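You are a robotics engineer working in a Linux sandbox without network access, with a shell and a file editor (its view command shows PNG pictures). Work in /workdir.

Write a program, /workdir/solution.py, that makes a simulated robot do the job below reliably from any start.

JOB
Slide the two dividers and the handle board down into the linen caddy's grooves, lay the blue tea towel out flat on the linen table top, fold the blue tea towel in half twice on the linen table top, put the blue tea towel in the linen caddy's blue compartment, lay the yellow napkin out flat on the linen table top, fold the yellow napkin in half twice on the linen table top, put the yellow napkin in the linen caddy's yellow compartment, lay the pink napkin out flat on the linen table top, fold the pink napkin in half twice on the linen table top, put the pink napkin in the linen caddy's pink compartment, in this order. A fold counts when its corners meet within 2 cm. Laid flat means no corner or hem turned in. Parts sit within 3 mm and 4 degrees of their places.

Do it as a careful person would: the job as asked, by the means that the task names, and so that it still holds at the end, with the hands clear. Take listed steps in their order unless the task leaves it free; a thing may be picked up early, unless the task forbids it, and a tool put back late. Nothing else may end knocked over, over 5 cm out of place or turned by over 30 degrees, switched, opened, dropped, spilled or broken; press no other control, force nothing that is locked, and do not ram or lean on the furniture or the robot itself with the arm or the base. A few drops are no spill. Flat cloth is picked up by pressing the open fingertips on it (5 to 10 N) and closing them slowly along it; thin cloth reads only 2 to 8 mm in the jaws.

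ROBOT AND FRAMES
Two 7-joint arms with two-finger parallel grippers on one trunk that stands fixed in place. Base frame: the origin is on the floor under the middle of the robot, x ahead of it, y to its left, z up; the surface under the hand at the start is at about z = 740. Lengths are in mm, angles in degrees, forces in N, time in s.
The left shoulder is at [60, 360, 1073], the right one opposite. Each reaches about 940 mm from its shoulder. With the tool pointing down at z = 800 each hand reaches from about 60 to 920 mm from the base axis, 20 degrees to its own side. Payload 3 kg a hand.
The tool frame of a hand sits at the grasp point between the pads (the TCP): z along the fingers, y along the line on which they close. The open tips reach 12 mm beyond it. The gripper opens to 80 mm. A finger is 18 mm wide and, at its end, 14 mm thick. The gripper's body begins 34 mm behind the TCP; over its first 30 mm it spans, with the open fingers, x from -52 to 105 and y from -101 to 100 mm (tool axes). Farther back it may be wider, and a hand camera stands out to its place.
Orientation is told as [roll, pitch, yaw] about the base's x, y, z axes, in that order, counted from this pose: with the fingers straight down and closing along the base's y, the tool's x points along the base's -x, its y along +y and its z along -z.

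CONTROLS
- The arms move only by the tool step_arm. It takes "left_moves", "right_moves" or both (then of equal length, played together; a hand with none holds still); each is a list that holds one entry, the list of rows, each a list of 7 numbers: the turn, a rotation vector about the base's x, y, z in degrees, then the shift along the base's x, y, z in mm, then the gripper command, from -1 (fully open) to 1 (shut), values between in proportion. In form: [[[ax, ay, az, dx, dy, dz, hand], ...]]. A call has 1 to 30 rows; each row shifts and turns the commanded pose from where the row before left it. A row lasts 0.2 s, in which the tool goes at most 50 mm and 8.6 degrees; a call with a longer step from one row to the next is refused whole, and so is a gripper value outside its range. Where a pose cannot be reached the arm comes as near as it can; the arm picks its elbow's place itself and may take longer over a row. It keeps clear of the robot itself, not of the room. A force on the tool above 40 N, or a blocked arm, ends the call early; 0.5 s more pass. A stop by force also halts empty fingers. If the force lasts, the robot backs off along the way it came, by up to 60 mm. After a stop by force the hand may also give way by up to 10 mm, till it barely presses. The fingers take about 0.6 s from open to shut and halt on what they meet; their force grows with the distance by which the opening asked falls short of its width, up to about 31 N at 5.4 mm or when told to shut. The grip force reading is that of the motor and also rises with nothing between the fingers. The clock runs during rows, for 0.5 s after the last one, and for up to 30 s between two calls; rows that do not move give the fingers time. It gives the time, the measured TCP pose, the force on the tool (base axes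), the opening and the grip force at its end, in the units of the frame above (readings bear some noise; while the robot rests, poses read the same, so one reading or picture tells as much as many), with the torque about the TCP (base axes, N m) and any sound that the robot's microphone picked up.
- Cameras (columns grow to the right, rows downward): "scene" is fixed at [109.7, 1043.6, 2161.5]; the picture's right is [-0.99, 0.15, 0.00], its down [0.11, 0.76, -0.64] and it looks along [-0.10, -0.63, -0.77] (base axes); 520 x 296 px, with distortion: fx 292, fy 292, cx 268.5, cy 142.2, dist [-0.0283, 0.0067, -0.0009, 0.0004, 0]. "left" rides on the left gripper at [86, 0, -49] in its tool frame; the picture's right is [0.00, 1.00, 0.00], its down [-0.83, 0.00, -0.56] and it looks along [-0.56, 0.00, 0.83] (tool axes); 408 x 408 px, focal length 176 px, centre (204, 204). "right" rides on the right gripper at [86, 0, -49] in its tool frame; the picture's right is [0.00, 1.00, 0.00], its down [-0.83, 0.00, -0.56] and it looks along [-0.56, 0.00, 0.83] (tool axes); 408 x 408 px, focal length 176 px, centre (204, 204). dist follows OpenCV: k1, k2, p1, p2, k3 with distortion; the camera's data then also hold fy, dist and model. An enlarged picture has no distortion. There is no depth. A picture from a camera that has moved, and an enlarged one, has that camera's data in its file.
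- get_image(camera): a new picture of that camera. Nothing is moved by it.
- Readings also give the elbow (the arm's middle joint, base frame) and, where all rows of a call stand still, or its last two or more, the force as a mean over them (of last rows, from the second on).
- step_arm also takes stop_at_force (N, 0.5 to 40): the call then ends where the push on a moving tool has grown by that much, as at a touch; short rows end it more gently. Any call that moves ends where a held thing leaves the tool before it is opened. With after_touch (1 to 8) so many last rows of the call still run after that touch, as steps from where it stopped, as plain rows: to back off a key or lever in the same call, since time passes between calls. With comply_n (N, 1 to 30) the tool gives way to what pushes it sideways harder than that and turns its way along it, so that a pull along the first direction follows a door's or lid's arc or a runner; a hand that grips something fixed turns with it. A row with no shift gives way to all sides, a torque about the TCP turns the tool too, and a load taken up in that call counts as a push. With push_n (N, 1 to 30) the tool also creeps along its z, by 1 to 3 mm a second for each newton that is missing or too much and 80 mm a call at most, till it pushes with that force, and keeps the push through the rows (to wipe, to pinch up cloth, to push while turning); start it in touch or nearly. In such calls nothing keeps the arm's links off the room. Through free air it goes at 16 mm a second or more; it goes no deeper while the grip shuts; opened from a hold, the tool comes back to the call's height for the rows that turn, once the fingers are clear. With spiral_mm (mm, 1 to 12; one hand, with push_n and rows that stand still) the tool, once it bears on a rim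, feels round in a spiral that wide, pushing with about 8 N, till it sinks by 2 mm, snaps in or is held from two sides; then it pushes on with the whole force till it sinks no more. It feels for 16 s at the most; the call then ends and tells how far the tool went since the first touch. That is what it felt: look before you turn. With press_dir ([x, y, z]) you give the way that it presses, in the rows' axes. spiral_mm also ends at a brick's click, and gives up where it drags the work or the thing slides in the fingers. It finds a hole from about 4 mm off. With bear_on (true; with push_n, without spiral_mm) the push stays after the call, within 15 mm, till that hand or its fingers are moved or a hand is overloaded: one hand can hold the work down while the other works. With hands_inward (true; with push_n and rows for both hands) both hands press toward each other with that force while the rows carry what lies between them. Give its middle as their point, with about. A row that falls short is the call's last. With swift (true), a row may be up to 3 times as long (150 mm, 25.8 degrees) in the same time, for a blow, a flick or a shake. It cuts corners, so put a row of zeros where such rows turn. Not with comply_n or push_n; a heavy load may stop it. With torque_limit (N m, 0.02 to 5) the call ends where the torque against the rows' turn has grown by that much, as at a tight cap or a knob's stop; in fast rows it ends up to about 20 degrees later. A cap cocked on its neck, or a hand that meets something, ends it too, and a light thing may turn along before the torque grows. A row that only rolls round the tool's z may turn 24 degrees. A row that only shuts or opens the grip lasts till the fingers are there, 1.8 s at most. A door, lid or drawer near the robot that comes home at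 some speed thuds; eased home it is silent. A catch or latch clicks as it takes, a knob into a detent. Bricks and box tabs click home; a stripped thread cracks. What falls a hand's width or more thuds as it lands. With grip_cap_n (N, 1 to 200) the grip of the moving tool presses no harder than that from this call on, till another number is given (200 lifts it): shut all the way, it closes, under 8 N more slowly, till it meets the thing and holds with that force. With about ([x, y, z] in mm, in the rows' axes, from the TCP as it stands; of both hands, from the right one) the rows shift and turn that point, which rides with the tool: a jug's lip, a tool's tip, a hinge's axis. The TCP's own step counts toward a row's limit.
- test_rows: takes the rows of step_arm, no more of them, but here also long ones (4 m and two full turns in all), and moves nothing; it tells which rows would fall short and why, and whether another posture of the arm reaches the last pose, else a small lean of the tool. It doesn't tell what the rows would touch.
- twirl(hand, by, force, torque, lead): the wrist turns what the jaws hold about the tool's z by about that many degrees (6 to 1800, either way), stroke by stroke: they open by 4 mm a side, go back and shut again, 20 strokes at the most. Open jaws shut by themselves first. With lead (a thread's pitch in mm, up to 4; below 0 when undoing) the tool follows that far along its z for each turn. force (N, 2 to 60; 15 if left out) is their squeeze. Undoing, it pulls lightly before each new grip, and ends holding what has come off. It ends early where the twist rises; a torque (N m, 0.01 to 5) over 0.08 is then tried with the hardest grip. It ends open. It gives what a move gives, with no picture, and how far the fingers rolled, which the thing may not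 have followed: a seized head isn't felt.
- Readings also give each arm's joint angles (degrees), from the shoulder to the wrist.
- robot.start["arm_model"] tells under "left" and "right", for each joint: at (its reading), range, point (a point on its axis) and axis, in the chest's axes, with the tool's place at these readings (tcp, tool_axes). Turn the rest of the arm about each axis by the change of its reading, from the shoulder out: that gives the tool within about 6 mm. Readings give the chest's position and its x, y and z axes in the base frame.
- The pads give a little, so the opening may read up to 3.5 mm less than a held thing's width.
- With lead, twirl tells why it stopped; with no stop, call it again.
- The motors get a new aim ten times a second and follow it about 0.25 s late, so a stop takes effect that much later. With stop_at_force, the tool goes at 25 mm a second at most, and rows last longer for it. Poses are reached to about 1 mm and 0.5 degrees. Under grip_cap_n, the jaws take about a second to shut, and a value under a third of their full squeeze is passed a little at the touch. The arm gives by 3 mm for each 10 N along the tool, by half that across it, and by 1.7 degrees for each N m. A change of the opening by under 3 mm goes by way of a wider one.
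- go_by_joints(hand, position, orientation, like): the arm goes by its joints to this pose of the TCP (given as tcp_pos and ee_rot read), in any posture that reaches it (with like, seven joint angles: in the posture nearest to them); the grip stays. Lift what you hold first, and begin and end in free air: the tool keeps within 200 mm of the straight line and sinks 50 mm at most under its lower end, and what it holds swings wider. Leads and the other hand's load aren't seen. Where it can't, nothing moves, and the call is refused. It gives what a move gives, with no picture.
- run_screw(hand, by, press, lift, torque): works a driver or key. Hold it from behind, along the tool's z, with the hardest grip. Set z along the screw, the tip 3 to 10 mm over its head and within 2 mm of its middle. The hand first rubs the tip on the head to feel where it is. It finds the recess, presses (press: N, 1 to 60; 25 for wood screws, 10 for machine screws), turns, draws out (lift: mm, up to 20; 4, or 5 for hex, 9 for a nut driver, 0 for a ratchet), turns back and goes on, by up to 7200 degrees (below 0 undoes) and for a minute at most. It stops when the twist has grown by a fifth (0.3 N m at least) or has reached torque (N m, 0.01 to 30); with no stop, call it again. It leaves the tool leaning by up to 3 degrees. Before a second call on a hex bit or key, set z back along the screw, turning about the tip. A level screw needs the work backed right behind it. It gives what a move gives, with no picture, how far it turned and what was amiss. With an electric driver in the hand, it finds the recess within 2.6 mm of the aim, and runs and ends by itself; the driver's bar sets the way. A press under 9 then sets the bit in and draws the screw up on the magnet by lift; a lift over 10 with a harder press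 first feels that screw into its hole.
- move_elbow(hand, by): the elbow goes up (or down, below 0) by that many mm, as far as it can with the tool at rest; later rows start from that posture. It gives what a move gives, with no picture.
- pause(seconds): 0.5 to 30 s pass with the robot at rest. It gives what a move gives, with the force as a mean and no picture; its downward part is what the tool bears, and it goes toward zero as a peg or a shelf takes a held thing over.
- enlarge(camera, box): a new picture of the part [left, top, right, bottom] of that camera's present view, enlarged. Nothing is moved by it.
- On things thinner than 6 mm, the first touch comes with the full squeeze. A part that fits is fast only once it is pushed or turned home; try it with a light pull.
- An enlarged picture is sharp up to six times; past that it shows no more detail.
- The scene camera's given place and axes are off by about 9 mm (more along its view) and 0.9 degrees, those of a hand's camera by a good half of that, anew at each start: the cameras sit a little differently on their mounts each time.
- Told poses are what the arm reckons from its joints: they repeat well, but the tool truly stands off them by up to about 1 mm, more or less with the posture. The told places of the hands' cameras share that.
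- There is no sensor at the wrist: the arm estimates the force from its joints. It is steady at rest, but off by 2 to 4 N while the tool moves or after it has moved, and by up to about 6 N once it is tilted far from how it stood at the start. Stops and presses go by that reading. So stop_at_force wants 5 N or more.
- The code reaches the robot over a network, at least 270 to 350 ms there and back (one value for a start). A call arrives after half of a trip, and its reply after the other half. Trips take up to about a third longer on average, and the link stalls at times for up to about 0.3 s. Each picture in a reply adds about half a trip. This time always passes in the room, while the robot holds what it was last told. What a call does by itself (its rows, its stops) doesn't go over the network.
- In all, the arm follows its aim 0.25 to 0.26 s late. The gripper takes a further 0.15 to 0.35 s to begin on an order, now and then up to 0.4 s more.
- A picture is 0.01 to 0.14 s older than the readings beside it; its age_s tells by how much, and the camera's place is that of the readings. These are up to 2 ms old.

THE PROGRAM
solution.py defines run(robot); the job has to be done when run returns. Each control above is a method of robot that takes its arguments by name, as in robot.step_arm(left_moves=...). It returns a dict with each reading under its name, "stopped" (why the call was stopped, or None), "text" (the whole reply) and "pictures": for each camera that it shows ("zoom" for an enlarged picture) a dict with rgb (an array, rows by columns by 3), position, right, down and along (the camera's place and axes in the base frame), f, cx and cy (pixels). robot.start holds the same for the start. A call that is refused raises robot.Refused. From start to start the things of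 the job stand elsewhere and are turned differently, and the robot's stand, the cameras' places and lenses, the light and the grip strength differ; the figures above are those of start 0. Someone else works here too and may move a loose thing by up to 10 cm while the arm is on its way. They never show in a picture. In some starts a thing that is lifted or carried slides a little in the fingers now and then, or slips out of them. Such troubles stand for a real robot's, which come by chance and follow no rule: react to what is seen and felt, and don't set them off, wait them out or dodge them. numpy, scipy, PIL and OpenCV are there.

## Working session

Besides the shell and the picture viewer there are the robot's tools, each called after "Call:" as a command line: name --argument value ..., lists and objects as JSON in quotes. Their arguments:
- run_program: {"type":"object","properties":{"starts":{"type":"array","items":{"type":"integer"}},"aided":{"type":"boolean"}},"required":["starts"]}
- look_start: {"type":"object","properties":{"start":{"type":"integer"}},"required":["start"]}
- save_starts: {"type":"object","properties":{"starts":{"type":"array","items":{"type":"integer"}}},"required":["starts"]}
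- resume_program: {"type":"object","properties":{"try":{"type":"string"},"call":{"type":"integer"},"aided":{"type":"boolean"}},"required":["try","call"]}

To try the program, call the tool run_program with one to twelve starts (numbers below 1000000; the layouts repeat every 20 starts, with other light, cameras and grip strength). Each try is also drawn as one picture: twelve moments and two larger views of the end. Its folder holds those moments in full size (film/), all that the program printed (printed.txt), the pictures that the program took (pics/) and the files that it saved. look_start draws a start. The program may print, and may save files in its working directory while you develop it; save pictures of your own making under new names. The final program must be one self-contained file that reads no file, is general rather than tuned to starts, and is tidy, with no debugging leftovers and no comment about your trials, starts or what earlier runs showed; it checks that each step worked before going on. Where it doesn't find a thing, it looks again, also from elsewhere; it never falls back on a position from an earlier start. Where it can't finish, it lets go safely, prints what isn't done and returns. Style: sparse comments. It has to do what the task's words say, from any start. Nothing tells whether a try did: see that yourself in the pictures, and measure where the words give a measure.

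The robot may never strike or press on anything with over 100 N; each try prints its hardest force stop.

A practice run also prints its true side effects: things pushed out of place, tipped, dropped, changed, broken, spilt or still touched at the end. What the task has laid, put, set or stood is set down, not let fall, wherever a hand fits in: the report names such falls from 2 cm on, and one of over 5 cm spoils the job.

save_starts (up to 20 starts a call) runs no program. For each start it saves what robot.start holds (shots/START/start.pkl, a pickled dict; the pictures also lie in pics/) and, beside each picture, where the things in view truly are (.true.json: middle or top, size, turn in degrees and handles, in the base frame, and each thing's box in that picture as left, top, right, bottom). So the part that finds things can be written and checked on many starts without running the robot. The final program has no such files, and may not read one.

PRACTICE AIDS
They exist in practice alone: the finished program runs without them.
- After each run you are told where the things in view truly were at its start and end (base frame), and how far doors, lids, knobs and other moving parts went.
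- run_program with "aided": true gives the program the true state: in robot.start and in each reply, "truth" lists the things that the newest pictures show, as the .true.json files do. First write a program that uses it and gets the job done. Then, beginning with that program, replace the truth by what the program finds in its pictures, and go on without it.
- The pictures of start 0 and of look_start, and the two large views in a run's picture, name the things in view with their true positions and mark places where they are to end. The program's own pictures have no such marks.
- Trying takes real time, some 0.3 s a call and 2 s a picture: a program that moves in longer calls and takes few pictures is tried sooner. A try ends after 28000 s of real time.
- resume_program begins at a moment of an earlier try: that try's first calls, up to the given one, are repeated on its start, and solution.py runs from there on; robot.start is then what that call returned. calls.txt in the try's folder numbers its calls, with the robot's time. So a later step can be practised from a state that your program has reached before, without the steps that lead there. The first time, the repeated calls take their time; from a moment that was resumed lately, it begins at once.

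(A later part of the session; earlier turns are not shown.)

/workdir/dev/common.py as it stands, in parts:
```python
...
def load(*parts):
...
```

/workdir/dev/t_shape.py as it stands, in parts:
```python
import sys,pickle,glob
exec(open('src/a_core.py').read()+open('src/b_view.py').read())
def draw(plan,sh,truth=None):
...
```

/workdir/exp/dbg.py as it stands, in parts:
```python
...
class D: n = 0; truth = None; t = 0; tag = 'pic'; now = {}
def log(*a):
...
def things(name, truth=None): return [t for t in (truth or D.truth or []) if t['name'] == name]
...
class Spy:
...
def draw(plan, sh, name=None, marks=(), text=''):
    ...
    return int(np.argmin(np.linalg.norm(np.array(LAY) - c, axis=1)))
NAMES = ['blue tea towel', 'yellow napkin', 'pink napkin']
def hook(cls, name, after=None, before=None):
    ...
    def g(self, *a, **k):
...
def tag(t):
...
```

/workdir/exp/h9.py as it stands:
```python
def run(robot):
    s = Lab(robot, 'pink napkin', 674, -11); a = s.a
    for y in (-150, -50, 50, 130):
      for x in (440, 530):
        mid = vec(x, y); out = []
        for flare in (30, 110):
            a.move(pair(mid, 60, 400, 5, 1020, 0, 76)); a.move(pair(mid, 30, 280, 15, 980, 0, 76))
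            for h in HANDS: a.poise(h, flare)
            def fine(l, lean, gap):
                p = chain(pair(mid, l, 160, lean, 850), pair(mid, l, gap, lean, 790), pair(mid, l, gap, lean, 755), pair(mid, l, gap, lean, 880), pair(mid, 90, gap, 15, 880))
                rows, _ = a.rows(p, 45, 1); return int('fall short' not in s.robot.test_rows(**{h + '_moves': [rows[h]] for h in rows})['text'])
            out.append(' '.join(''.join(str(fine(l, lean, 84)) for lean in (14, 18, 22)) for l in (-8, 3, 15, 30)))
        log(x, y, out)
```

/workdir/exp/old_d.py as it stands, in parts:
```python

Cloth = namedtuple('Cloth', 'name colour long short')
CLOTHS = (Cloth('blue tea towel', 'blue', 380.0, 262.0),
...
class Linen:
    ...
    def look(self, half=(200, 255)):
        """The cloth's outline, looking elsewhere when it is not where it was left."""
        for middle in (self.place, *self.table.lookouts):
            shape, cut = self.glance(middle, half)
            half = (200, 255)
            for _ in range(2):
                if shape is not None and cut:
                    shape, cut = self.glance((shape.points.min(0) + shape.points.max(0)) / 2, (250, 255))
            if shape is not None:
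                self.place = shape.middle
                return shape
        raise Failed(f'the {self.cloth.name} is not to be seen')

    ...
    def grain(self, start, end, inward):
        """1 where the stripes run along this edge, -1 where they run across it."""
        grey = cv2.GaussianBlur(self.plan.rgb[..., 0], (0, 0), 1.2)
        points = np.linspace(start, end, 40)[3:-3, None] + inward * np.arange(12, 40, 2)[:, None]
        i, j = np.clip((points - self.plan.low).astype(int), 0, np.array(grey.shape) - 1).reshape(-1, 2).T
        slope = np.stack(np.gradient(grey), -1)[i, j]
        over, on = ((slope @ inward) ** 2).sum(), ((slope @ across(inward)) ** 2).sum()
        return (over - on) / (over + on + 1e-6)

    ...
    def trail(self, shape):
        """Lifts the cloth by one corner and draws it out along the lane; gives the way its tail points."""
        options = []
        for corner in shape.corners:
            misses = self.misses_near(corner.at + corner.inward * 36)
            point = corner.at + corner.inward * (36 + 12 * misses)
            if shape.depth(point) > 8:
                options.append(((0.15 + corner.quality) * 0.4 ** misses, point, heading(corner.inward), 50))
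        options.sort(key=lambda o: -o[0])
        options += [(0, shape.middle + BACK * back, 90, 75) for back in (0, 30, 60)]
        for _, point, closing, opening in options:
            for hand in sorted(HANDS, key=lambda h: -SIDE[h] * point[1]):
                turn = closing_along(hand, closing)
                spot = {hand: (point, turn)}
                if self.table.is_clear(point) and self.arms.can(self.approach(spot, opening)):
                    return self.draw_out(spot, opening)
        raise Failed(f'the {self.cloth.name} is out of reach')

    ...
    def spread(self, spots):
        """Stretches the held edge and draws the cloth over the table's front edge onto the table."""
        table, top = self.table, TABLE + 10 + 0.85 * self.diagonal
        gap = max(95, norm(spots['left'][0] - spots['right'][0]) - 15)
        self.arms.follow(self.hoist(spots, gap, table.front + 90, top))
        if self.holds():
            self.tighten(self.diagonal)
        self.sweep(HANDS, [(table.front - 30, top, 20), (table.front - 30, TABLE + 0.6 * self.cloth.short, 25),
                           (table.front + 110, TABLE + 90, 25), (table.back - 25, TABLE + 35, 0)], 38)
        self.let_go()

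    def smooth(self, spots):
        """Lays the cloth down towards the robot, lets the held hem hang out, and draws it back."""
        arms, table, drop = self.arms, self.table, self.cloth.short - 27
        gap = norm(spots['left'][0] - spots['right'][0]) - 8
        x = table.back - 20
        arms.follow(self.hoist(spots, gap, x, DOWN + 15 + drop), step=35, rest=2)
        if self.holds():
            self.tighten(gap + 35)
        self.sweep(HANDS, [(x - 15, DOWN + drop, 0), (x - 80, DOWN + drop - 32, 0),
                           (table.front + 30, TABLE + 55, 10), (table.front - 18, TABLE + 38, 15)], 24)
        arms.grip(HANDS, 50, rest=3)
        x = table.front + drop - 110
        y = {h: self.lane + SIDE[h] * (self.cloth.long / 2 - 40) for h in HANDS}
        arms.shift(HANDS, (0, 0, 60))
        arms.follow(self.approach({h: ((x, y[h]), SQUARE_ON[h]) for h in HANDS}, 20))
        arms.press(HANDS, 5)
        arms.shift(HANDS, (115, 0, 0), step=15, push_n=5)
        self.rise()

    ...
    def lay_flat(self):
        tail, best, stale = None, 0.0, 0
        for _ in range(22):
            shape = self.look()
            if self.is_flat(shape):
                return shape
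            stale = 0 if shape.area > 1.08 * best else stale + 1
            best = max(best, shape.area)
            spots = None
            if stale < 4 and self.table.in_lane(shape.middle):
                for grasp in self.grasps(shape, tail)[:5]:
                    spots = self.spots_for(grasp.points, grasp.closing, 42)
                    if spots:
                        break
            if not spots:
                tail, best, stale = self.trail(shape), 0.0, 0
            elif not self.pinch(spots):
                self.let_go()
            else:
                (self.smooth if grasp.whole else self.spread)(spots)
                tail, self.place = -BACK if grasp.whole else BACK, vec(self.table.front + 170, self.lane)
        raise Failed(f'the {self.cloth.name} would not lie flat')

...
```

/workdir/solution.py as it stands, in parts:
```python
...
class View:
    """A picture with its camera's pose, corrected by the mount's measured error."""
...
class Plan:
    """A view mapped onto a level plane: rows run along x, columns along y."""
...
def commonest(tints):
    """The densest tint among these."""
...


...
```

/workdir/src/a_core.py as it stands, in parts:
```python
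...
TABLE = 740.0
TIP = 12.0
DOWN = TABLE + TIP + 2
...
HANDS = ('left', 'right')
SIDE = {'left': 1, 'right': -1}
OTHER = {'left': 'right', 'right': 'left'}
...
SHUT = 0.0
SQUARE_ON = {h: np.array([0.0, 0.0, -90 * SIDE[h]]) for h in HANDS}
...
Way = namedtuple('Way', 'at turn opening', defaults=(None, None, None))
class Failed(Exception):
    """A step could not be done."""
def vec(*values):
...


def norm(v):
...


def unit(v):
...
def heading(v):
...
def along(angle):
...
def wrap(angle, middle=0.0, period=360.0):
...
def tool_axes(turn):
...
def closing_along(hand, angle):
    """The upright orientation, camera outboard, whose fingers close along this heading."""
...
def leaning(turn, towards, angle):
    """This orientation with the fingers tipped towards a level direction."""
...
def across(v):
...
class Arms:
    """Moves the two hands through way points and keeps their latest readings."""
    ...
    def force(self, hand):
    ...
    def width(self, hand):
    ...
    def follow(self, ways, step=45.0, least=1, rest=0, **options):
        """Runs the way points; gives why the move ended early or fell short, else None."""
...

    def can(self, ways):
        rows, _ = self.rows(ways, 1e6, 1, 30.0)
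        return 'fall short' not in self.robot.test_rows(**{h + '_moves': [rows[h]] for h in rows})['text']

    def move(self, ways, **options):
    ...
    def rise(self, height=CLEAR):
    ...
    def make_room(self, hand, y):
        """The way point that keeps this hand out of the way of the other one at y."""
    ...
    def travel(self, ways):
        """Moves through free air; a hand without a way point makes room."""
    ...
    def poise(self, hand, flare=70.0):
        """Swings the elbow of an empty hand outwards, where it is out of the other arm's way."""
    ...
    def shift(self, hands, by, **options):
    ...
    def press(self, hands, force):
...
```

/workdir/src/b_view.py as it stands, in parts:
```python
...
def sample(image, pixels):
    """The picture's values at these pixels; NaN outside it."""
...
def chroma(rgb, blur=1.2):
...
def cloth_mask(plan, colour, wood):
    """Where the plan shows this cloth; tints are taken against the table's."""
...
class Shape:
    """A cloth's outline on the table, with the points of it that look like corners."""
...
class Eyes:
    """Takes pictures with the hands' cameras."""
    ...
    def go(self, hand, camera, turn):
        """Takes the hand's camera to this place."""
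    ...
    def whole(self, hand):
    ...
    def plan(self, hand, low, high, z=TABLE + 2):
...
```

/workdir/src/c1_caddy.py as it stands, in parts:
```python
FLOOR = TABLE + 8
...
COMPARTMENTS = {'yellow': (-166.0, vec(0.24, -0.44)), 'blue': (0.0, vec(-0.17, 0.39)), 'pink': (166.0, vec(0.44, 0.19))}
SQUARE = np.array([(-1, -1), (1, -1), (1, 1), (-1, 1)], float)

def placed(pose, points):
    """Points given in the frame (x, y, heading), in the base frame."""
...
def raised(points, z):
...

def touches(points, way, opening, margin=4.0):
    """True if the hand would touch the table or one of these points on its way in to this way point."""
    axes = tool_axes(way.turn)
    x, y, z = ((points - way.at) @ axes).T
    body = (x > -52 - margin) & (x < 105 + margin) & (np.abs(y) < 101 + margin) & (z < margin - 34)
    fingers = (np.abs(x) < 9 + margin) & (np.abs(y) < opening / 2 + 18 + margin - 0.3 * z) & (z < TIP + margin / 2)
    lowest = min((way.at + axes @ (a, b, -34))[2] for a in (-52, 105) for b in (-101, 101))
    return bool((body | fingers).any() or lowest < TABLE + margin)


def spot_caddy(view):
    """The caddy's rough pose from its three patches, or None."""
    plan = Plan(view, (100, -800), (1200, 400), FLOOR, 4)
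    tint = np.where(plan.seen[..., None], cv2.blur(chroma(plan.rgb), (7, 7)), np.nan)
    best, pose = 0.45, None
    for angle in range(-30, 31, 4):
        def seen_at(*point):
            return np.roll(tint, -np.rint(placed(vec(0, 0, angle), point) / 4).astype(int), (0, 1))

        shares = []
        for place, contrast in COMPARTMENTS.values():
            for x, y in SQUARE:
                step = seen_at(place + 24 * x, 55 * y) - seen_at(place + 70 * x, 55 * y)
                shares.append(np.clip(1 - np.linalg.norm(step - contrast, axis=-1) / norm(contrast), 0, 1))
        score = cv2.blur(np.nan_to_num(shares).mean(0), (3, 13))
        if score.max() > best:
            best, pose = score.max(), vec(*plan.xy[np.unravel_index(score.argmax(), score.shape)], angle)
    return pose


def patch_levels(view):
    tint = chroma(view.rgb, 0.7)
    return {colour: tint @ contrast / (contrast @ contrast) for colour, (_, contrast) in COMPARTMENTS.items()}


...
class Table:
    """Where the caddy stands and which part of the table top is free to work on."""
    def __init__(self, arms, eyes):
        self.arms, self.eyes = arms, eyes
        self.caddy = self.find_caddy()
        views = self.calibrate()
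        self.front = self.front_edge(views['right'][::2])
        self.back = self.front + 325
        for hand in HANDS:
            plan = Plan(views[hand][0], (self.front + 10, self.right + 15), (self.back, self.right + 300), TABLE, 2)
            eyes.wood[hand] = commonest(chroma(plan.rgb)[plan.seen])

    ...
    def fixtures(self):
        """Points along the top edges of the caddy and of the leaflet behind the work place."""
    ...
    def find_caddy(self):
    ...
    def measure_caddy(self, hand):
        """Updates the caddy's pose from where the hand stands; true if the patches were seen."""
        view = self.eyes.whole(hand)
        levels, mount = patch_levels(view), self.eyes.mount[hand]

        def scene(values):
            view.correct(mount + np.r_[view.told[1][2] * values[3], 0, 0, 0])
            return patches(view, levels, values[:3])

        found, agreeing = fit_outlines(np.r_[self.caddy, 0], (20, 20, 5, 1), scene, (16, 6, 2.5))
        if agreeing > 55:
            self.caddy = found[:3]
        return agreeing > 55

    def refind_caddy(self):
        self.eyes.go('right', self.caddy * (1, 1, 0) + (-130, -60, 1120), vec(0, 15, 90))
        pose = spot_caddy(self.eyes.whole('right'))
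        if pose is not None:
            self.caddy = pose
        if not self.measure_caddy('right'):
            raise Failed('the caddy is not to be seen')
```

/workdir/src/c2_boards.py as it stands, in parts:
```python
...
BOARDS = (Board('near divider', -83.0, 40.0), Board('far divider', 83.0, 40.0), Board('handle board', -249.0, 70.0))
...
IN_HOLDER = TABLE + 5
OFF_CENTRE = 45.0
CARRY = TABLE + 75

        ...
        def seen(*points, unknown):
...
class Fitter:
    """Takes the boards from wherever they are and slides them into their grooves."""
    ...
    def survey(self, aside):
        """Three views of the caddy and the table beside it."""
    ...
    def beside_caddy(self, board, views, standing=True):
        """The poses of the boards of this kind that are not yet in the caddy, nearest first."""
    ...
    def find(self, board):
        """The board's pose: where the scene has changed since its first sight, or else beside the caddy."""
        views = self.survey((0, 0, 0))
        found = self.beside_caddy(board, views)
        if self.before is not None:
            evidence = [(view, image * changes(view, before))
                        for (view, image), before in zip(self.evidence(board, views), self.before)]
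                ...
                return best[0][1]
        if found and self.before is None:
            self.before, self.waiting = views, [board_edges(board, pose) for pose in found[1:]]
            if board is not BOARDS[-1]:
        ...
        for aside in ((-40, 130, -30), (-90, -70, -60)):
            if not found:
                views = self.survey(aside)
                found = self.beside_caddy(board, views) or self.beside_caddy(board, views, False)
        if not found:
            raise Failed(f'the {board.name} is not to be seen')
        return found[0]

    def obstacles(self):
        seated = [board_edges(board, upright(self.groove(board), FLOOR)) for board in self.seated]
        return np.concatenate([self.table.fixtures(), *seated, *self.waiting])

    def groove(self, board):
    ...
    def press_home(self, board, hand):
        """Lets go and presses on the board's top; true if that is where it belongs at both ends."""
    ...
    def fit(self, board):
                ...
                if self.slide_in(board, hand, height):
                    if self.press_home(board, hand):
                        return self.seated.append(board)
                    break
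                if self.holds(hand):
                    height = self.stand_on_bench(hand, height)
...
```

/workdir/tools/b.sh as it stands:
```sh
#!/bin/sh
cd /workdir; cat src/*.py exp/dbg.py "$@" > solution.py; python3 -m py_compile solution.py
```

View /workdir/start0/pics/000_left.png

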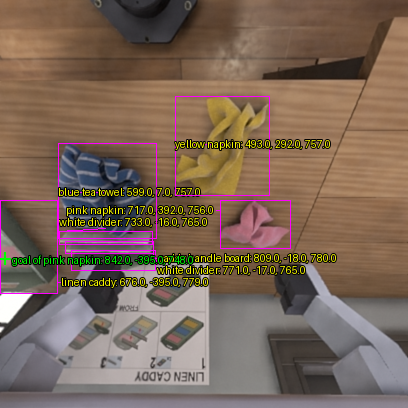

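View /workdir/start0/pics/000_scene.png

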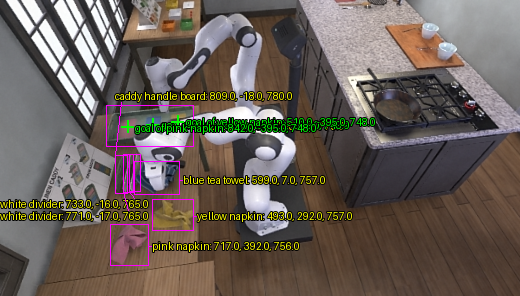

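```bash
cd /workdir && python3 - <<'EOF'
import re
p='src/c1_caddy.py'; s=open(p).read()
old=s[s.index('def touches('):s.index('def spot_caddy')]
new='''def touches(points, way, opening, margin=4.0):
    """True if the hand would touch the table or one of these points on its way in to this way point."""
    axes = tool_axes(way.turn)
    x, y, z = ((points - way.at) @ axes).T
    hit = (np.abs(x) < 9 + margin) & (np.abs(y) < opening / 2 + 18 + margin - 0.3 * z) & (z < TIP + margin / 2)
    for first, last, half, depth in HAND_PARTS:
        hit |= (x > first - margin) & (x < last + margin) & (np.abs(y) < half + margin) & (z < margin + depth)
        hit |= min((way.at + axes @ (a, b, depth))[2] for a in (first, last) for b in (-half, half)) < TABLE + margin
    return bool(hit.any())


'''
s=s.replace(old,new)
s=s.replace('''SQUARE = np.array(''','''# The gripper's body, back, camera and wrist: their span in the tool's x, half width and end in z.
HAND_PARTS = ((-24, 24, 101, -34), (-52, 0, 18, -34), (0, 105, 18, -40), (-70, 105, 101, -100))
SQUARE = np.array(''',1)
s=s.replace('''def patch_levels(view):
    tint = chroma(view.rgb, 0.7)
    return {colour: tint @ contrast / (contrast @ contrast) for colour, (_, contrast) in COMPARTMENTS.items()}
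''','''def patch_levels(view, covered=()):
    tint = chroma(view.rgb, 0.7)
    return {colour: tint @ contrast / (contrast @ contrast)
            for colour, (_, contrast) in COMPARTMENTS.items() if colour not in covered}
''')
s=s.replace('levels, mount = patch_levels(view), self.eyes.mount[hand]','levels, mount = patch_levels(view, self.filled), self.eyes.mount[hand]')
s=s.replace('''        self.arms, self.eyes = arms, eyes
        self.caddy = self.find_caddy()''','''        self.arms, self.eyes = arms, eyes
        self.filled, self.holder = [], None
        self.caddy = self.find_caddy()''')
old=s[s.index('    def refind_caddy'):]
new='''    def refind_caddy(self):
        for aside in ((-110, -60), (0, -20), (-180, 30)):
            self.eyes.go('right', raised(self.caddy[:2] + aside, 1100), vec(0, 15, 90))
            if self.measure_caddy('right'):
                return
            pose = spot_caddy(self.eyes.whole('right'))
            if pose is not None:
                self.caddy = pose
        raise Failed('the caddy is not to be seen')
'''
s=s.replace(old,new)
open(p,'w').write(s)

p='src/a_core.py'; s=open(p).read()
s=s.replace('''    def can(self, ways):
        rows, _ = self.rows(ways, 1e6, 1, 30.0)
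        return 'fall short' not in self.robot.test_rows(**{h + '_moves': [rows[h]] for h in rows})['text']
''','''    def can(self, ways, step=1e6, swing=30.0):
        rows, _ = self.rows(ways, step, 1, swing)
        return 'fall short' not in self.robot.test_rows(**{h + '_moves': [rows[h][:30]] for h in rows})['text']
''')
open(p,'w').write(s)

p='src/c2_boards.py'; s=open(p).read()
s=s.replace('''        if found and self.before is None:
            self.before, self.waiting''','''        if found and self.before is None:
            self.before, self.waiting''')
s=s.replace('''        if not found:
            raise Failed(f'the {board.name} is not to be seen')
        return found[0]
''','''        if not found:
            raise Failed(f'the {board.name} is not to be seen')
        if first_sight:
            self.note_holder(board, found[0])
        return found[0]

    def note_holder(self, board, pose):
        """The holder lies under a board that has not been touched yet."""
        facing = wrap(pose[3] + 90, 0, 180)
        self.table.holder = vec(*(pose[:2] + along(facing) * SLOT * (1 - BOARDS.index(board))), facing)
''')
s=s.replace('''        views = self.survey((0, 0, 0))
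        found = self.beside_caddy(board, views)
        if self.before is not None:''','''        views, first_sight = self.survey((0, 0, 0)), self.before is None
        found = self.beside_caddy(board, views)
        if not first_sight:''')
s=s.replace("        if found and self.before is None:\n","        if found and first_sight:\n")
s=s.replace("OFF_CENTRE = 45.0\n","SLOT = 38.0\nOFF_CENTRE = 45.0\n")
s=s.replace('''                    if self.press_home(board, hand):
                        return self.seated.append(board)''','''                    if self.press_home(board, hand):
                        self.seated.append(board)
                        self.waiting = []
                        return''')
open(p,'w').write(s)
EOF
cat > src/d_cloth.py <<'EOF'


Cloth = namedtuple('Cloth', 'name colour long short')
CLOTHS = (Cloth('blue tea towel', 'blue', 380.0, 262.0),
          Cloth('yellow napkin', 'yellow', 251.0, 251.0),
          Cloth('pink napkin', 'pink', 251.0, 251.0))
Grasp = namedtuple('Grasp', 'score ends whole')
Oblong = namedtuple('Oblong', 'middle facing depth width corners')
HOLDER = vec(55, 70)
NEAREST = 245.0
PINCH = 40.0
WIDE_PINCH = 76.0
BITE = 48.0
OVERVIEW = vec(200, 255)


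def pair(middle, line, gap, z, out=0.0, back=0.0, opening=None):
    """Way points for both hands back to back on a line, leaning apart and leaning back."""
    ways = {}
    for hand in HANDS:
        outward = along(line) * SIDE[hand]
        turn = leaning(leaning(SQUARE_ON[hand] + (0, 0, line - 90), -outward, out), along(line + 90), back)
        ways[hand] = Way(raised(middle + outward * gap / 2, z), turn, opening)
    return ways


def chain(*stops):
    return {hand: [stop[hand] for stop in stops] for hand in stops[0]}


def backed(grips, by):
    return {hand: way._replace(at=way.at - tool_axes(way.turn)[:, 2] * by) for hand, way in grips.items()}


def oblong(shape):
    """The rectangle that an outline follows; its depth lies in the direction that faces away from the robot."""
    box = cv2.boxPoints(cv2.minAreaRect(shape.contour)).astype(float)
    box = box[np.argsort([heading(p - box.mean(0)) for p in box])]
    lines = []
    for a, b in zip(box, np.roll(box, -1, 0)):
        way = unit(b - a)
        on, off = (shape.points - a) @ way, (shape.points - a) @ across(way)
        near = shape.points[(on > 12) & (on < norm(b - a) - 12) & (np.abs(off) < 30)]
        line = cv2.fitLine(near.astype(np.float32), cv2.DIST_HUBER, 0, 0.01, 0.01).ravel() if len(near) > 20 else np.r_[way, a]
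        lines.append((line[2:], line[:2]))
    corners = np.array([p + u * np.linalg.lstsq(np.array([u, -v]).T, q - p, rcond=None)[0][0]
                        for (p, u), (q, v) in zip(np.roll(lines, 1, 0), lines)], float)
    corners = min((np.roll(corners, k, 0) for k in range(4)), key=lambda c: abs(heading(c[1] + c[2] - c[0] - c[3])))
    deep, wide = (SQUARE.T @ corners) / 2
    return Oblong(corners.mean(0), heading(deep - across(wide)), norm(deep), norm(wide), corners)


class Linen:
    """Lays out, folds and stows one cloth."""

    def __init__(self, cloth, arms, eyes, table, fixtures):
        self.cloth, self.arms, self.eyes, self.table, self.fixtures = cloth, arms, eyes, table, fixtures
        self.diagonal = np.hypot(cloth.long, cloth.short)
        self.random = np.random.default_rng(0)
        self.lane = self.place = self.plan = self.wood = self.room = None
        self.tail, self.missed = vec(0, 0), []

    def obstacles(self):
        grid = np.stack(np.meshgrid(*(np.linspace(-half - 6, half + 6, 25) for half in HOLDER)), -1).reshape(-1, 2)
        return np.concatenate([self.fixtures(), raised(placed(self.table.holder, grid), TABLE + 17)])

    def glance(self, middle, half):
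        """Takes a picture of this part of the table from above."""
        middle = vec(max(middle[0], self.table.front - 12 + half[0]), middle[1])
        hand = 'left' if middle[1] > 40 else 'right'
        camera = (min(middle[0], 700), middle[1] + 20 * SIDE[hand], TABLE + np.clip(1.85 * max(half), 300, 470))
        self.eyes.go(hand, camera, SQUARE_ON[hand] + (0, 12, 0))
        self.plan, self.wood = self.eyes.plan(hand, middle - half, middle + half), self.eyes.wood[hand]

    def outline(self, cloth):
        """The outline of a cloth in the last picture, or None."""
        x, y = np.moveaxis(self.plan.xy, -1, 0)
        outline = self.plan.outline(cloth_mask(self.plan, cloth.colour, self.wood) & (x > self.table.front) & (y > self.table.right))
        return Shape(outline) if outline is not None and cv2.contourArea(outline.astype(np.float32)) > 3000 else None

    def choose_lane(self):
        """Picks the strip of table between the caddy and the other cloths, as near the robot's middle as it can be."""
        table, half = self.table, self.cloth.long / 2
        self.glance((table.front + 260, table.right + 560), vec(280, 255))
        left, own = table.right + 780, self.outline(self.cloth)
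        for other in CLOTHS[CLOTHS.index(self.cloth) + 1:]:
            shape = self.outline(other)
            if shape is not None:
                left = shape.points[shape.points[:, 0] < table.back, 1].min(initial=left)
        self.lane = max(table.right + half + 25, min(left - half - 20, max(0, table.right + half + 70)))
        self.place = vec(table.front + 170, self.lane) if own is None or own.middle[1] < self.lane + 180 else own.middle

    def look(self, half=OVERVIEW):
        """The cloth's outline, looking elsewhere when it is not where it was left."""
        table = self.table
        elsewhere = [vec(table.front + x, table.right + y) for x in (190, 420) for y in (220, 600)]
        for middle in (self.place, *elsewhere):
            for _ in range(3):
                self.glance(middle, half)
                shape, half = self.outline(self.cloth), np.maximum(half, OVERVIEW) + (25, 0)
                if shape is None:
                    break
                low, high = shape.points.min(0), shape.points.max(0)
                middle = (low + high) / 2
                if (low > self.plan.xy[3, 3]).all() and (high < self.plan.xy[-4, -4]).all():
                    break
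            if shape is not None:
                self.place = shape.middle
                self.map_room(shape)
                return shape
        raise Failed(f'the {self.cloth.name} is not to be seen')

    def map_room(self, shape):
        """How far inside the cloth each point lies, where a fingertip can reach the table."""
        free = cv2.fillPoly(np.zeros(self.plan.seen.shape, np.uint8), [np.int32(shape.points - self.plan.low)[:, ::-1]], 1)
        holder = placed(self.table.holder, SQUARE * (HOLDER + 18))
        cv2.fillPoly(free, [np.int32(holder - self.plan.low)[:, ::-1]], 0)
        free[self.plan.xy[..., 1] < self.table.right + 18] = 0
        self.room = cv2.distanceTransform(free, cv2.DIST_L2, 5) - cv2.distanceTransform(1 - free, cv2.DIST_L2, 5)

    def bite(self, target, closing, swings):
        """The pinch nearest to a point with both fingertips on the cloth: its cost, place and swing."""
        steps = np.arange(-72, 73, 2.0)
        spots = target + np.stack(np.meshgrid(steps, steps), -1)
        base = np.linalg.norm(spots - target, axis=-1) + 10 * np.maximum(NEAREST - spots[..., 0], 0)
        for miss in self.missed:
            base += 2 * np.maximum(14 - np.linalg.norm(spots - miss, axis=-1), 0)

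        def room(points):
            return np.nan_to_num(sample(self.room, (points - self.plan.low + 0.5)[..., ::-1]), nan=-50)

        bites = []
        for swing in swings:
            tip = along(closing + swing) * PINCH / 2
            lack = 8 - np.min([room(spots + tip), room(spots - tip), room(spots) - 7], 0)
            cost = base + 0.2 * abs(swing) + 5 * np.maximum(lack, 0)
            bites.append((cost.min(), spots[np.unravel_index(cost.argmin(), cost.shape)], swing))
        return min(bites, key=lambda bite: bite[0])

    def holds(self, hands=HANDS):
        return all(self.arms.width(hand) > 0.8 for hand in hands)

    def reachable(self, grips, *then, **fineness):
        obstacles = self.obstacles()
        if any(touches(obstacles, way, way.opening) for way in grips.values()):
            return False
        return self.arms.can(chain(backed(grips, 110), grips, *then), **fineness)

    def touch_down(self, grips, force=7):
        """Presses the open fingertips on the cloth; true if they got there."""
        arms, above = self.arms, backed(grips, 28)
        for stop in (backed(grips, 110), above):
            arms.move(stop)
            if any(arms.off(hand, stop[hand]) > 12 for hand in grips):
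                arms.move(stop)
            if any(arms.off(hand, stop[hand]) > 12 for hand in grips):
                return False
        arms.move(backed(grips, 5), step=5, stop_at_force=10)
        return arms.press(grips, force) and all(arms.at(hand)[2] < DOWN + 12 for hand in grips)

    def pinch(self, grips):
        """Gathers the cloth between the fingers; true if all these hands hold it."""
        arms = self.arms
        if self.touch_down(grips):
            opening = max(way.opening for way in grips.values())
            steps = np.linspace(opening, 9, int(opening / 10) + 1)[1:]
            arms.follow({hand: [Way(opening=w) for w in steps] for hand in grips}, push_n=7, rest=2)
            arms.follow({hand: [Way(arms.at(hand) + (0, 0, 3)), Way(opening=SHUT)] for hand in grips})
            if max(arms.width(hand) for hand in grips) > 12:
                arms.grip(grips, SHUT, rest=2)
            if self.holds(grips):
                self.missed = []
                return True
        self.missed += [way.at[:2] for hand, way in grips.items() if not 0.8 < arms.width(hand) < 12]
        arms.grip(grips, PINCH, rest=1)
        arms.move(backed({hand: Way(arms.at(hand), arms.turn(hand)) for hand in grips}, 110))
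        return False

    def let_go(self, hands, onward=(0, 0)):
        self.arms.grip(hands, 26, rest=1)
        self.arms.shift(hands, (*onward, 45), step=15)
        self.arms.rise()

    def put_down(self):
        """Lowers whatever the hands still hold onto the middle of the lane and lets go."""
        arms, middle = self.arms, vec(self.table.front + 170, self.lane)
        arms.rise(TABLE + 200)
        gap = np.clip(norm(arms.at('left') - arms.at('right')), 130, 0.8 * self.cloth.long)
        arms.follow(chain(*[pair(middle, 90, gap, TABLE + z, 8) for z in (self.cloth.short, 40)]), step=25)
        self.let_go(HANDS)
        self.place, self.tail = middle, vec(0, 0)

    def tighten(self, most):
        """Draws the hands apart till the cloth between them is taut; gives their distance."""
        arms = self.arms
        spare = (most - (arms.at('left') - arms.at('right'))[1]) / 2
        taut = arms.move({h: Way(arms.at(h) + (0, SIDE[h] * spare, 0)) for h in HANDS}, step=12, stop_at_force=6)
        return (arms.at('left') - arms.at('right'))[1] - (6 if taut else 0)

    def sweep(self, gap, track, step):
        """Moves both hands along the lane through (x, height, lean) points."""
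        return self.arms.follow(chain(*[pair(vec(x, self.lane), 90, gap, TABLE + z, 0, lean) for x, z, lean in track]), step=step)

    def grain(self, start, end, inward):
        """1 where the stripes run along this edge, -1 where they run across it."""
        grey = cv2.GaussianBlur(self.plan.rgb[..., 0], (0, 0), 1.2)
        points = np.linspace(start, end, 40)[3:-3, None] + inward * np.arange(12, 40, 2)[:, None]
        i, j = np.clip((points - self.plan.low).astype(int), 0, np.array(grey.shape) - 1).reshape(-1, 2).T
        slope = np.stack(np.gradient(grey), -1)[i, j]
        over, on = ((slope @ inward) ** 2).sum(), ((slope @ across(inward)) ** 2).sum()
        return (over - on) / (over + on + 1e-6)

    def rating(self, shape, corner):
        """How likely a corner of the outline is a free corner of the cloth; those that hung lowest are."""
        behind = (shape.points @ self.tail).max() - corner.at @ self.tail
        misses = sum(norm(corner.at - miss) < 60 for miss in self.missed)
        quality = corner.quality if corner.at[0] > self.table.front + 8 else -0.1
        return (0.15 + quality) * (0.3 + 0.7 * np.exp(-behind / 130)) * 0.7 ** misses

    def grasps(self, shape):
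        """Pairs of points to lift the cloth by: a corner with one of its edges, or two corners."""
        long, found = self.cloth.long, []
        for corner in shape.corners:
            rating, others = self.rating(shape, corner), [c for c in shape.corners if c is not corner]
            for sense, index in zip((1, -1), corner.ends):
                end = shape.points[index]
                partners = [c.at for c in others if norm(c.at - end) < 30 and c.quality > 0.15]
                end = partners[0] if partners else end
                length, way = norm(end - corner.at), unit(end - corner.at)
                fit = 1.0 if long == self.cloth.short else 0.25 + 0.75 * max(0, self.grain(corner.at, end, across(way) * sense))
                if partners and abs(length - long) < 22:
                    found.append(Grasp(rating * fit * 2.2, (corner.at, end), True))
                for reach in min(length, long) - (0 if partners else 25) - vec(0, 50, 100):
                    found.append(Grasp(rating * fit * (0.4 + reach / long), (corner.at, corner.at + way * reach), False))
            for other in others:
                reach = norm(other.at - corner.at) / long
                found.append(Grasp(min(rating, self.rating(shape, other)) * (0.6 + 0.5 * reach), (corner.at, other.at), False))
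        return [grasp for grasp in found if norm(np.subtract(*grasp.ends)) > 125]

    def hoist(self, grips, x, z):
        """Way points that lift two pinched points and turn the line between them across the lane."""
        left, right = (grips[hand].at[:2] for hand in HANDS)
        middle, line, gap = (left + right) / 2, wrap(heading(left - right), 90), norm(left - right) - 8
        stops = [{hand: Way(raised(way.at, TABLE + 90), way.turn) for hand, way in grips.items()}]
        for part in (1 / 3, 2 / 3, 1):
            stops.append(pair(middle + (vec(x, self.lane) - middle) * part, line + (90 - line) * part, gap,
                              TABLE + 90 + (z - 90) * min(1, 1.5 * part), abs(line - 90) * (1 - part) / 5))
        return stops

    def stance(self, grasp):
        """Grips for both hands on these two points, or None if they cannot get there."""
        ends = sorted(grasp.ends, key=lambda end: -end[1])
        for left, right in (ends, ends[::-1]):
            line = wrap(heading(left - right), 90)
            swings = [s for s in ((0,) if grasp.whole else (0, 30, -30, 60, -60)) if abs(line + s - 90) < 105]
            if abs(line - 90) > 105:
                continue
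            bites = {hand: self.bite(end, line + 90, swings) for hand, end in zip(HANDS, (left, right))}
            if max(bite[0] for bite in bites.values()) > (48 if grasp.whole else 85) or norm(bites['left'][1] - bites['right'][1]) < 95:
                continue
            for out in (-3, 10, 18):
                grips = {hand: pair(spot, line + swing, 0, DOWN, out, 0, PINCH)[hand] for hand, (_, spot, swing) in bites.items()}
                if self.reachable(grips, *self.hoist(grips, self.table.front + 120, 300)):
                    return grips
        return None

    def spread(self, grips):
        """Stretches the held edge and draws the cloth over the table's front edge onto the table."""
        table, cloth, top = self.table, self.cloth, 10 + 0.85 * self.diagonal
        self.arms.follow(chain(*self.hoist(grips, table.front + 90, top)))
        gap = self.tighten(self.diagonal) if self.holds() else 0
        if not self.holds():
            return self.put_down()
        gap = min(gap, 2 * (self.lane - table.right - 35))
        near, far = max(NEAREST, table.front - 30), table.back - 30
        hang = np.hypot(max(0, cloth.long - gap - 20), cloth.short) - 10
        high = max(40, np.sqrt(max(0, hang ** 2 - (far - table.front - 25) ** 2)))
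        start = (near, 0.6 * cloth.short, 25) if near < table.front else (near, hang + 20, 25)
        self.sweep(gap, [(near, top, 20), start, (near + 140, max(90, high, start[1] - 70), 25), (far, high, 0), (far, 35, 0)], 38)
        self.let_go(HANDS, (10, 0))
        self.place, self.tail = vec(table.front + 170, self.lane), vec(-1, 0)

    def smooth(self, grips):
        """Lays the cloth down towards the robot, lets the held hem hang out, and draws it back."""
        arms, table, cloth = self.arms, self.table, self.cloth
        hang, far, near = cloth.short - 13, table.back - 25, max(NEAREST, table.front - 22)
        arms.follow(chain(*self.hoist(grips, far, hang + 15)), step=35, rest=2)
        gap = self.tighten(cloth.long) if self.holds() else 0
        if not self.holds():
            return self.put_down()
        self.sweep(gap, [(far - 15, hang, 0), (far - 80, hang - 32, 0), (near + 48, 55, 10), (near, 38, 15)], 24)
        arms.grip(HANDS, 50, rest=3)
        arms.rise()
        hem = near + cloth.short - 45
        if self.touch_down(pair(vec(hem - 50, self.lane), 90, cloth.long - 80, DOWN, -3, 0, 20), 5):
            arms.shift(HANDS, (table.front + 300 - hem, 0, 0), step=15, push_n=5)
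        arms.rise()
        self.place, self.tail = vec(table.front + 170, self.lane), vec(1, 0)

    def trail(self, shape):
        """Lifts the cloth by one corner and draws it out along the lane."""
        arms, table = self.arms, self.table
        corners = sorted(shape.corners, key=lambda c: -self.rating(shape, c) * self.random.uniform(0.7, 1))
        inner = [(shape.middle + (point - shape.middle) * 0.6, heading(point - shape.middle)) for point in shape.points[::40]]
        for target, closing in [(c.at, heading(c.inward)) for c in corners] + inner:
            cost, spot, swing = self.bite(target, closing, (0, 30, -30, 60, -60))
            for hand in sorted(HANDS, key=lambda h: -SIDE[h] * spot[1]) if cost < 80 else ():
                side, other = SIDE[hand], OTHER[hand]
                grip = Way(raised(spot, DOWN), closing_along(hand, closing + swing), PINCH + 4)
                first, last = (max(table.right + 45, self.lane + side * k * self.diagonal) for k in (0.5, -0.47))
                aside = arms.make_room(other, -side * max(-side * last, -side * spot[1]))
                arms.move({other: aside})
                if not self.reachable({hand: grip}):
                    continue
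                if self.pinch({hand: grip}):
                    x, top = table.front + 150, TABLE + self.diagonal
                    arms.follow({hand: [Way(raised(spot, TABLE + 0.6 * self.diagonal)), Way((x, first, top), SQUARE_ON[hand]),
                                        Way((x, first - side * 110, top - 70)), Way((x, last, TABLE + 40))]}, step=40)
                    self.let_go([hand])
                    self.place, self.tail = vec(x, self.lane), vec(0, side)
                return
        raise Failed(f'the {self.cloth.name} is out of reach')

    def is_flat(self, shape):
        frame, cloth = oblong(shape), self.cloth
        sides = np.linalg.norm(frame.corners - np.roll(frame.corners, -1, 0), axis=1)
        return (np.abs(sides - (cloth.short, cloth.long) * 2).max() < 11 and shape.area > 0.95 * cloth.long * cloth.short
                and min(shape.depth(corner) for corner in frame.corners) > -9)

    def lay_flat(self):
        """Spreads the cloth again and again till it lies flat; gives its rectangle."""
        best, stale, smoothed = 0.0, 0, False
        for _ in range(24):
            shape = self.look()
            if smoothed and self.is_flat(shape):
                return oblong(shape)
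            stale = 0 if shape.area > 1.08 * best else stale + 1
            best, grips, smoothed = max(best, shape.area), None, False
            if stale < 4 and abs(shape.middle[1] - self.lane) < 170:
                grasps = sorted(self.grasps(shape), key=lambda g: -g.score * self.random.lognormal(0, 0.02 + 0.1 * stale))
                for grasp in grasps[:14]:
                    grips = self.stance(grasp)
                    if grips:
                        break
            if not grips:
                self.trail(shape)
                best, stale = 0.0, 0
            elif self.pinch(grips):
                smoothed = grasp.whole
                (self.smooth if grasp.whole else self.spread)(grips)
        raise Failed(f'the {self.cloth.name} would not lie flat')

    def doubling(self, middle, line, gap, out, hang, end, facing):
        """Way points that lift the cloth by its middle line, and those that lay both halves down one on the other."""
        def stop(run, height, back):
            return pair(end + along(facing) * run, facing + 90, gap, TABLE + height, min(out, 14), back)

        start = -hang - 75
        lift = [pair(middle, line, gap, TABLE + hang + 35, out), stop(start, hang + 35, 20)]
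        return lift, [stop(start + 100, hang - 2, 20), stop(0, 29, 20)]

    def double(self, grips, lift, lay, facing):
        """Folds the cloth along the line of the grips; true if nothing went wrong on the way."""
        arms = self.arms
        if not self.pinch(grips):
            return False
        arms.follow(chain(*lift), step=25, rest=2)
        if not self.holds() or any(arms.off(hand, lift[-1][hand]) > 15 for hand in HANDS):
            self.put_down()
            return False
        arms.follow(chain(*lay), step=15)
        self.let_go(HANDS, along(facing) * 25)
        if norm(arms.at('left') - arms.at('right')) < 200:
            arms.move({hand: Way(arms.at(hand) + (0, SIDE[hand] * 90, 40)) for hand in HANDS})
        self.tail = -along(facing)
        return True

    def measure(self, middle, depth, width):
        """The rectangle of the folded cloth that should lie here."""
        self.place = middle
        return oblong(self.look(vec(depth / 2 + 70, width / 2 + 45)))

    def fold_once(self, flat):
        """Folds the flat cloth into a strip across the lane; gives the strip, or None."""
        cloth, front, facing = self.cloth, self.table.front, 8.0
        line, gap, hang = flat.facing + 90, flat.width - 60, (cloth.short - PINCH) / 2 + 12
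        x = np.clip(470 + max(0, -50 - self.lane) / 2, front + 150, front + 185)
        end = vec(x, self.lane) + along(facing) * (cloth.short / 4 - 5)
        middle = flat.middle + along(flat.facing) * BIAS[0]
        grips = pair(middle, line, gap, DOWN, -3, 0, PINCH)
        if not self.double(grips, *self.doubling(middle, line, gap, -3, hang, end, facing), facing):
            return None
        strip = self.measure(vec(x, self.lane), cloth.short / 2, cloth.long)
        return strip if abs(strip.depth - cloth.short / 2) < 16 and abs(strip.width - cloth.long) < 16 else None

    def fold_again(self, strip):
        """Folds the strip into a packet whose fold faces away from the robot; gives the packet, or None."""
        arms, cloth = self.arms, self.cloth
        line, gap, hang = strip.facing, 84.0, (cloth.long - WIDE_PINCH) / 2 + 12
        end = vec(max(NEAREST + 10, self.table.front + 5) + hang + 75, np.clip(0, self.lane - 60, self.lane + 60))
        middle = strip.middle + along(line + 90) * BIAS[1]
        arms.rise()
        for flare in (30, 120, 70):
            arms.follow(chain(pair(middle, 60, 400, TABLE + 280, 5, 0, WIDE_PINCH), pair(middle, 30, 280, TABLE + 240, 15)))
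            for hand in HANDS:
                arms.poise(hand, flare)
            for out in (16, 19, 13, 22, 10):
                grips = pair(middle, line, gap, DOWN, out, 0, WIDE_PINCH)
                lift, lay = self.doubling(middle, line, gap, out, hang, end, 0)
                if self.reachable(grips, *lift, *lay, step=45, swing=8):
                    if not self.double(grips, lift, lay, 0):
                        return None
                    packet = self.measure(end - (cloth.long / 4 - 25, 0), cloth.long / 2, cloth.short / 2)
                    return packet if abs(packet.depth - cloth.long / 2) < 22 and abs(packet.width - cloth.short / 2) < 22 else None
        return None

    def scoop(self, packet):
        """Takes all four layers at the packet's fold: one fingertip rests on them, the other slides in under them."""
        arms, outward, opening = self.arms, along(packet.facing), BITE + 12
        fold = packet.middle + outward * packet.depth / 2
        turn = leaning(SQUARE_ON['right'] + (0, 0, packet.facing), -outward, 3)
        grip = Way(raised(fold + outward * (opening / 2 - BITE), DOWN), turn, opening)
        arms.travel(backed({'right': grip}, 110))
        if not self.touch_down({'right': grip}):
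            return False
        at = arms.at('right')
        arms.follow({'right': [Way(at - raised(outward * (opening - w) / 2, 1), None, w) for w in np.linspace(opening, 8, 8)[1:]]},
                    least=2, rest=1)
        arms.follow({'right': [Way(arms.at('right') + (0, 0, 2)), Way(opening=SHUT)]})
        return arms.width('right') > 0.8

    def stowing(self, length, tilt):
        """Way points that draw the hanging packet over the caddy's wall and lay it in its compartment."""
        caddy, hang = self.table.caddy, length - BITE / 2
        track = ((160, hang + 70, 0, 0), (140, hang + 35, 0, 0), (70, 0.8 * hang + 25, 10, 0.5), (10, 0.55 * hang + 20, 15, 1),
                 (30 - length / 2, 43, 15, 1))
        return [Way(raised(placed(caddy, (COMPARTMENTS[self.cloth.colour][0], y)), TABLE + z),
                    leaning(leaning(vec(0, 0, caddy[2]), along(caddy[2] + 90), lean), along(caddy[2]), tilt * (part if tilt < 0 else 1)))
                for y, z, lean, part in track]

    def stow(self, packet):
        """Carries the packet into its compartment; true if it was let go there."""
        arms, table, hang = self.arms, self.table, packet.depth - BITE / 2
        table.refind_caddy()
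        routes = (self.stowing(packet.depth, tilt) for tilt in (0, -8, 8, 14, -14, 20))
        route = next((r for r in routes if not touches(self.fixtures(), r[-1], 26) and arms.can({'right': r})), None)
        if route is None:
            raise Failed(f'the {self.cloth.colour} compartment is out of reach')
        if not self.scoop(packet):
            self.let_go(['right'])
            return False
        at, back = arms.at('right'), -along(packet.facing) * hang
        arms.follow({'right': [Way(raised(at[:2] + back * part, DOWN + z)) for part, z in ((0.25, hang / 2), (0.7, hang), (0.7, hang + 60))]}, step=20)
        if self.holds(['right']):
            arms.move({'right': route[0]}, step=25, rest=2)
        if not self.holds(['right']):
            self.let_go(['right'])
            return False
        arms.follow({'right': route[1:]}, step=15)
        self.let_go(['right'], -along(table.caddy[2] + 90) * 15)
        return True

    def put_away(self):
        self.choose_lane()
        for _ in range(5):
            strip = self.fold_once(self.lay_flat())
            packet = strip and self.fold_again(strip)
            if packet and self.stow(packet):
                return self.table.filled.append(self.cloth.colour)
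        raise Failed(f'the {self.cloth.name} would not fold neatly')


BIAS = [0.0, 0.0]
EOF
cat > exp/k0.py <<'EOF'
def C(s):
    t = things(s.cloth.name); return np.array(t[0]['own_corners']) if t else None
def op(s):
    t = things(s.cloth.name); return t[0]['lies_open'] if t else -1
def gaps(s):
    c = C(s); return c is not None and np.round([norm(c[i] - c[j]) for i, j in ((0, 1), (1, 2), (2, 3), (3, 0), (0, 2), (1, 3))]).astype(int).tolist()
def ob(o): return o and f'mid {o.middle.round()} f {o.facing:.0f} d {o.depth:.0f} w {o.width:.0f}'
def on_look(s, sh, *a):
    if D.t > D.cap: raise Failed('too long')
    D.last = (s.plan, sh, f'{s.cloth.colour[0]} {op(s)}', D.n); draw(s.plan, sh, s.cloth.name, [], D.last[2])
    pickle.dump(dict(mount=s.eyes.mount, wood=s.eyes.wood, caddy=s.table.caddy, front=s.table.front, holder=s.table.holder), open('cal.pkl', 'wb'))
    log('look', D.n, s.cloth.colour, f'area {sh.area / s.cloth.long / s.cloth.short:.2f} open {op(s)}')
def pre_pinch(s, grips):
    draw(D.last[0], D.last[1], s.cloth.name, [g.at for g in grips.values()], D.last[2])
def rel(s, facing, origin):
    c = C(s)
    return c is not None and np.round(np.c_[(c[:, :2] - origin) @ along(facing), (c[:, :2] - origin) @ along(facing + 90), c[:, 2] - 740]).astype(int).tolist()
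hook(Linen, 'look', on_look, tag('look'))
hook(Linen, 'pinch', lambda s, r, g: log(' pinch', r, [(h[0], s.arms.width(h), w.turn.round().tolist()) for h, w in g.items()]), pre_pinch)
hook(Linen, 'touch_down', lambda s, r, g, *a: None if r else log(' NO TOUCH', [(s.arms.at(h), w.at, s.arms.force(h)[2]) for h, w in g.items()]))
hook(Linen, 'tighten', lambda s, r, *a: log(' taut', round(r), [s.arms.width(h) for h in HANDS]))
for n in ('spread', 'smooth', 'trail', 'put_down'): hook(Linen, n, None, lambda s, *a, n=n: log(' ' + n))
hook(Linen, 'choose_lane', lambda s, r: log('LANE', s.cloth.colour, round(s.lane), 'right', round(s.table.right), 'front', round(s.table.front)), tag('lane'))
def on_flat(s, r, sh):
    o = oblong(sh); log('FLAT' if r else 'not flat', ob(o), np.linalg.norm(o.corners - np.roll(o.corners, -1, 0), axis=1).round(), np.round([sh.depth(c) for c in o.corners]), 'true', gaps(s), rel(s, o.facing, o.middle))
hook(Linen, 'is_flat', on_flat)
hook(Linen, 'measure', lambda s, o, *a: log('FOLD', ob(o), 'true', gaps(s), rel(s, o.facing, o.middle)))
hook(Linen, 'fold_once', lambda s, r, *a: log('fold1', bool(r))); hook(Linen, 'fold_again', lambda s, r, *a: log('fold2', bool(r)))
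hook(Linen, 'scoop', lambda s, r, *a: log('scoop', r, s.arms.width('right')))
hook(Arms, 'poise', None, lambda s, h, f=0: log(' poise', f) if h == 'left' else None)
def on_stow(s, r, *a):
    c = placed(s.table.caddy, (COMPARTMENTS[s.cloth.colour][0], 0)); D.tag = 'stowed'
    s.eyes.go('right', (min(c[0], 720), c[1] - 20, 1060), SQUARE_ON['right'] + (0, 12, 0)); plan = s.eyes.plan('right', c - 150, c + 150, FLOOR + 4)
    draw(plan, None, s.cloth.name, [], 'stowed'); log('STOW', r, gaps(s), rel(s, 0, c), 'caddy', s.table.caddy)
hook(Linen, 'stow', on_stow)
EOF
cat > exp/k1.py <<'EOF'
def run(robot):
    robot = Spy(robot); D.cap = 1e9; a = Arms(robot); e = Eyes(robot, a)
    a.rise(1000); Table.find_caddy = lambda s: vec(626, -395, 0)
    T = Table(a, e); T.holder = vec(674 + 51, -62, 0); F = Fitter(a, e, T)
    L = Linen(CLOTHS[2], a, e, T, F.obstacles); L.lane = 0; L.place = vec(500, 0)
    sh = L.look(); L.is_flat(sh)
    strip = L.fold_once(oblong(sh)); packet = strip and L.fold_again(strip)
    if packet: L.stow(packet)
EOF
tools/b.sh exp/k0.py exp/k1.py
```

```text
(no output)
```

Call:
resume_program --try "008_start28" --call 51 --aided true

```text
start 28: the program crashed; ended at 168 s after 20 calls; force stops 0; side effects: none; picture: runs/036_start28/film.png
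truly, at the start (base frame, mm): caddy handle board middle [787.0, -100.0, 780.0], turned -89.0 degrees; white divider middle [711.0, -101.0, 765.0], turned -89.0 degrees; white divider middle [749.0, -100.0, 765.0], turned -89.0 degrees; blue tea towel middle [550.0, 7.0, 756.0], its own corners [[515.0, 61.0, 741.0], [432.0, -31.0, 741.0], [628.0, -35.0, 741.0], [572.0, 133.0, 741.0]], 41% lying open; linen table top top [674.0, -11.0, 740.0], turned -90.0 degrees; linen caddy's blue compartment top [626.0, -395.0, 748.0], turned -90.0 degrees; yellow napkin middle [453.0, 332.0, 758.0], its own corners [[382.0, 415.0, 743.0], [359.0, 297.0, 741.0], [455.0, 259.0, 744.0], [570.0, 369.0, 745.0]], 34% lying open; linen caddy's yellow compartment top [460.0, -395.0, 748.0], turned -90.0 degrees; pink napkin middle [717.0, 392.0, 757.0], its own corners [[744.0, 501.0, 749.0], [724.0, 430.0, 741.0], [716.0, 244.0, 741.0], [649.0, 431.0, 741.0]], 36% lying open; linen caddy's pink compartment top [792.0, -395.0, 748.0], turned -90.0 degrees
truly, at the end (base frame, mm): caddy handle board middle [807.0, -100.0, 780.0], turned -89.0 degrees; white divider middle [726.0, -101.0, 765.0], turned -89.0 degrees; white divider middle [764.0, -100.0, 765.0], turned -89.0 degrees; blue tea towel middle [621.0, -403.0, 783.0], its own corners [[569.0, -427.0, 751.0], [556.0, -412.0, 749.0], [598.0, -419.0, 749.0], [670.0, -391.0, 749.0]], 15% lying open; linen table top top [674.0, -11.0, 740.0], turned -90.0 degrees; linen caddy's blue compartment top [626.0, -395.0, 748.0], turned -90.0 degrees; yellow napkin middle [453.0, 332.0, 758.0], its own corners [[382.0, 415.0, 743.0], [359.0, 297.0, 741.0], [455.0, 259.0, 744.0], [570.0, 369.0, 745.0]], 34% lying open; linen caddy's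 yellow compartment top [460.0, -395.0, 748.0], turned -90.0 degrees; pink napkin middle [545.0, -34.0, 742.0], its own corners [[656.0, 92.0, 741.0], [425.0, 90.0, 741.0], [417.0, -163.0, 744.0], [670.0, -152.0, 754.0]], 95% lying open; linen caddy's pink compartment top [792.0, -395.0, 748.0], turned -90.0 degrees; linen caddy middle [626.0, -395.0, 779.0], turned -90.0 degrees
Traceback (most recent call last):
  File "solution.py", line 1680, in run
    sh = L.look(); L.is_flat(sh)
  File "solution.py", line 1630, in g
    r = f(self, *a, **k)
  File "solution.py", line 1211, in look
    raise Failed(f'the {self.cloth.name} is not to be seen')
<run_path>.Failed: the pink napkin is not to be seen
```

```bash
cd /workdir && cat runs/036_start28/log.txt; cat > /tmp/a.py <<'EOF'
import pickle,glob,sys
exec(open('/workdir/solution.py').read())
for f in sorted(glob.glob('/workdir/runs/036_start28/p00[14]*.pkl')):
    p=pickle.load(open(f,'rb')); v=View(p)
    plan=Plan(v,(339,-255),(654,30),TABLE,2); print(f[-14:], commonest(chroma(plan.rgb)[plan.seen]).round(2).tolist(), plan.seen.mean())
    plan=Plan(v,(339,-255),(400,30),TABLE,2); print(f[-14:], commonest(chroma(plan.rgb)[plan.seen]).round(2).tolist(), plan.seen.mean())
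EOF
python3 /tmp/a.py
```

```text
[  48  162] REACH right (row 10: the arm is stretched; short by 13.0 mm and 0.0 degrees) [692.1, -1.6, 1140.9]
8/p001_pic.pkl [0.37, 0.19] 0.9404266619456493
8/p001_pic.pkl [0.17, -0.17] 0.8283329573652154
8/p004_pic.pkl [0.43, 0.17] 0.8784190493051253
8/p004_pic.pkl [0.21, -0.21] 0.6451612903225806
```

```bash
cd /workdir && sed -i "s/F = Fitter(a, e, T)/F = Fitter(a, e, T); e.wood = dict(right=vec(.17, -.17), left=vec(.21, -.21)); T.filled = ['blue']/" exp/k1.py && tools/b.sh exp/k0.py exp/k1.py
```

```text
(no output)
```

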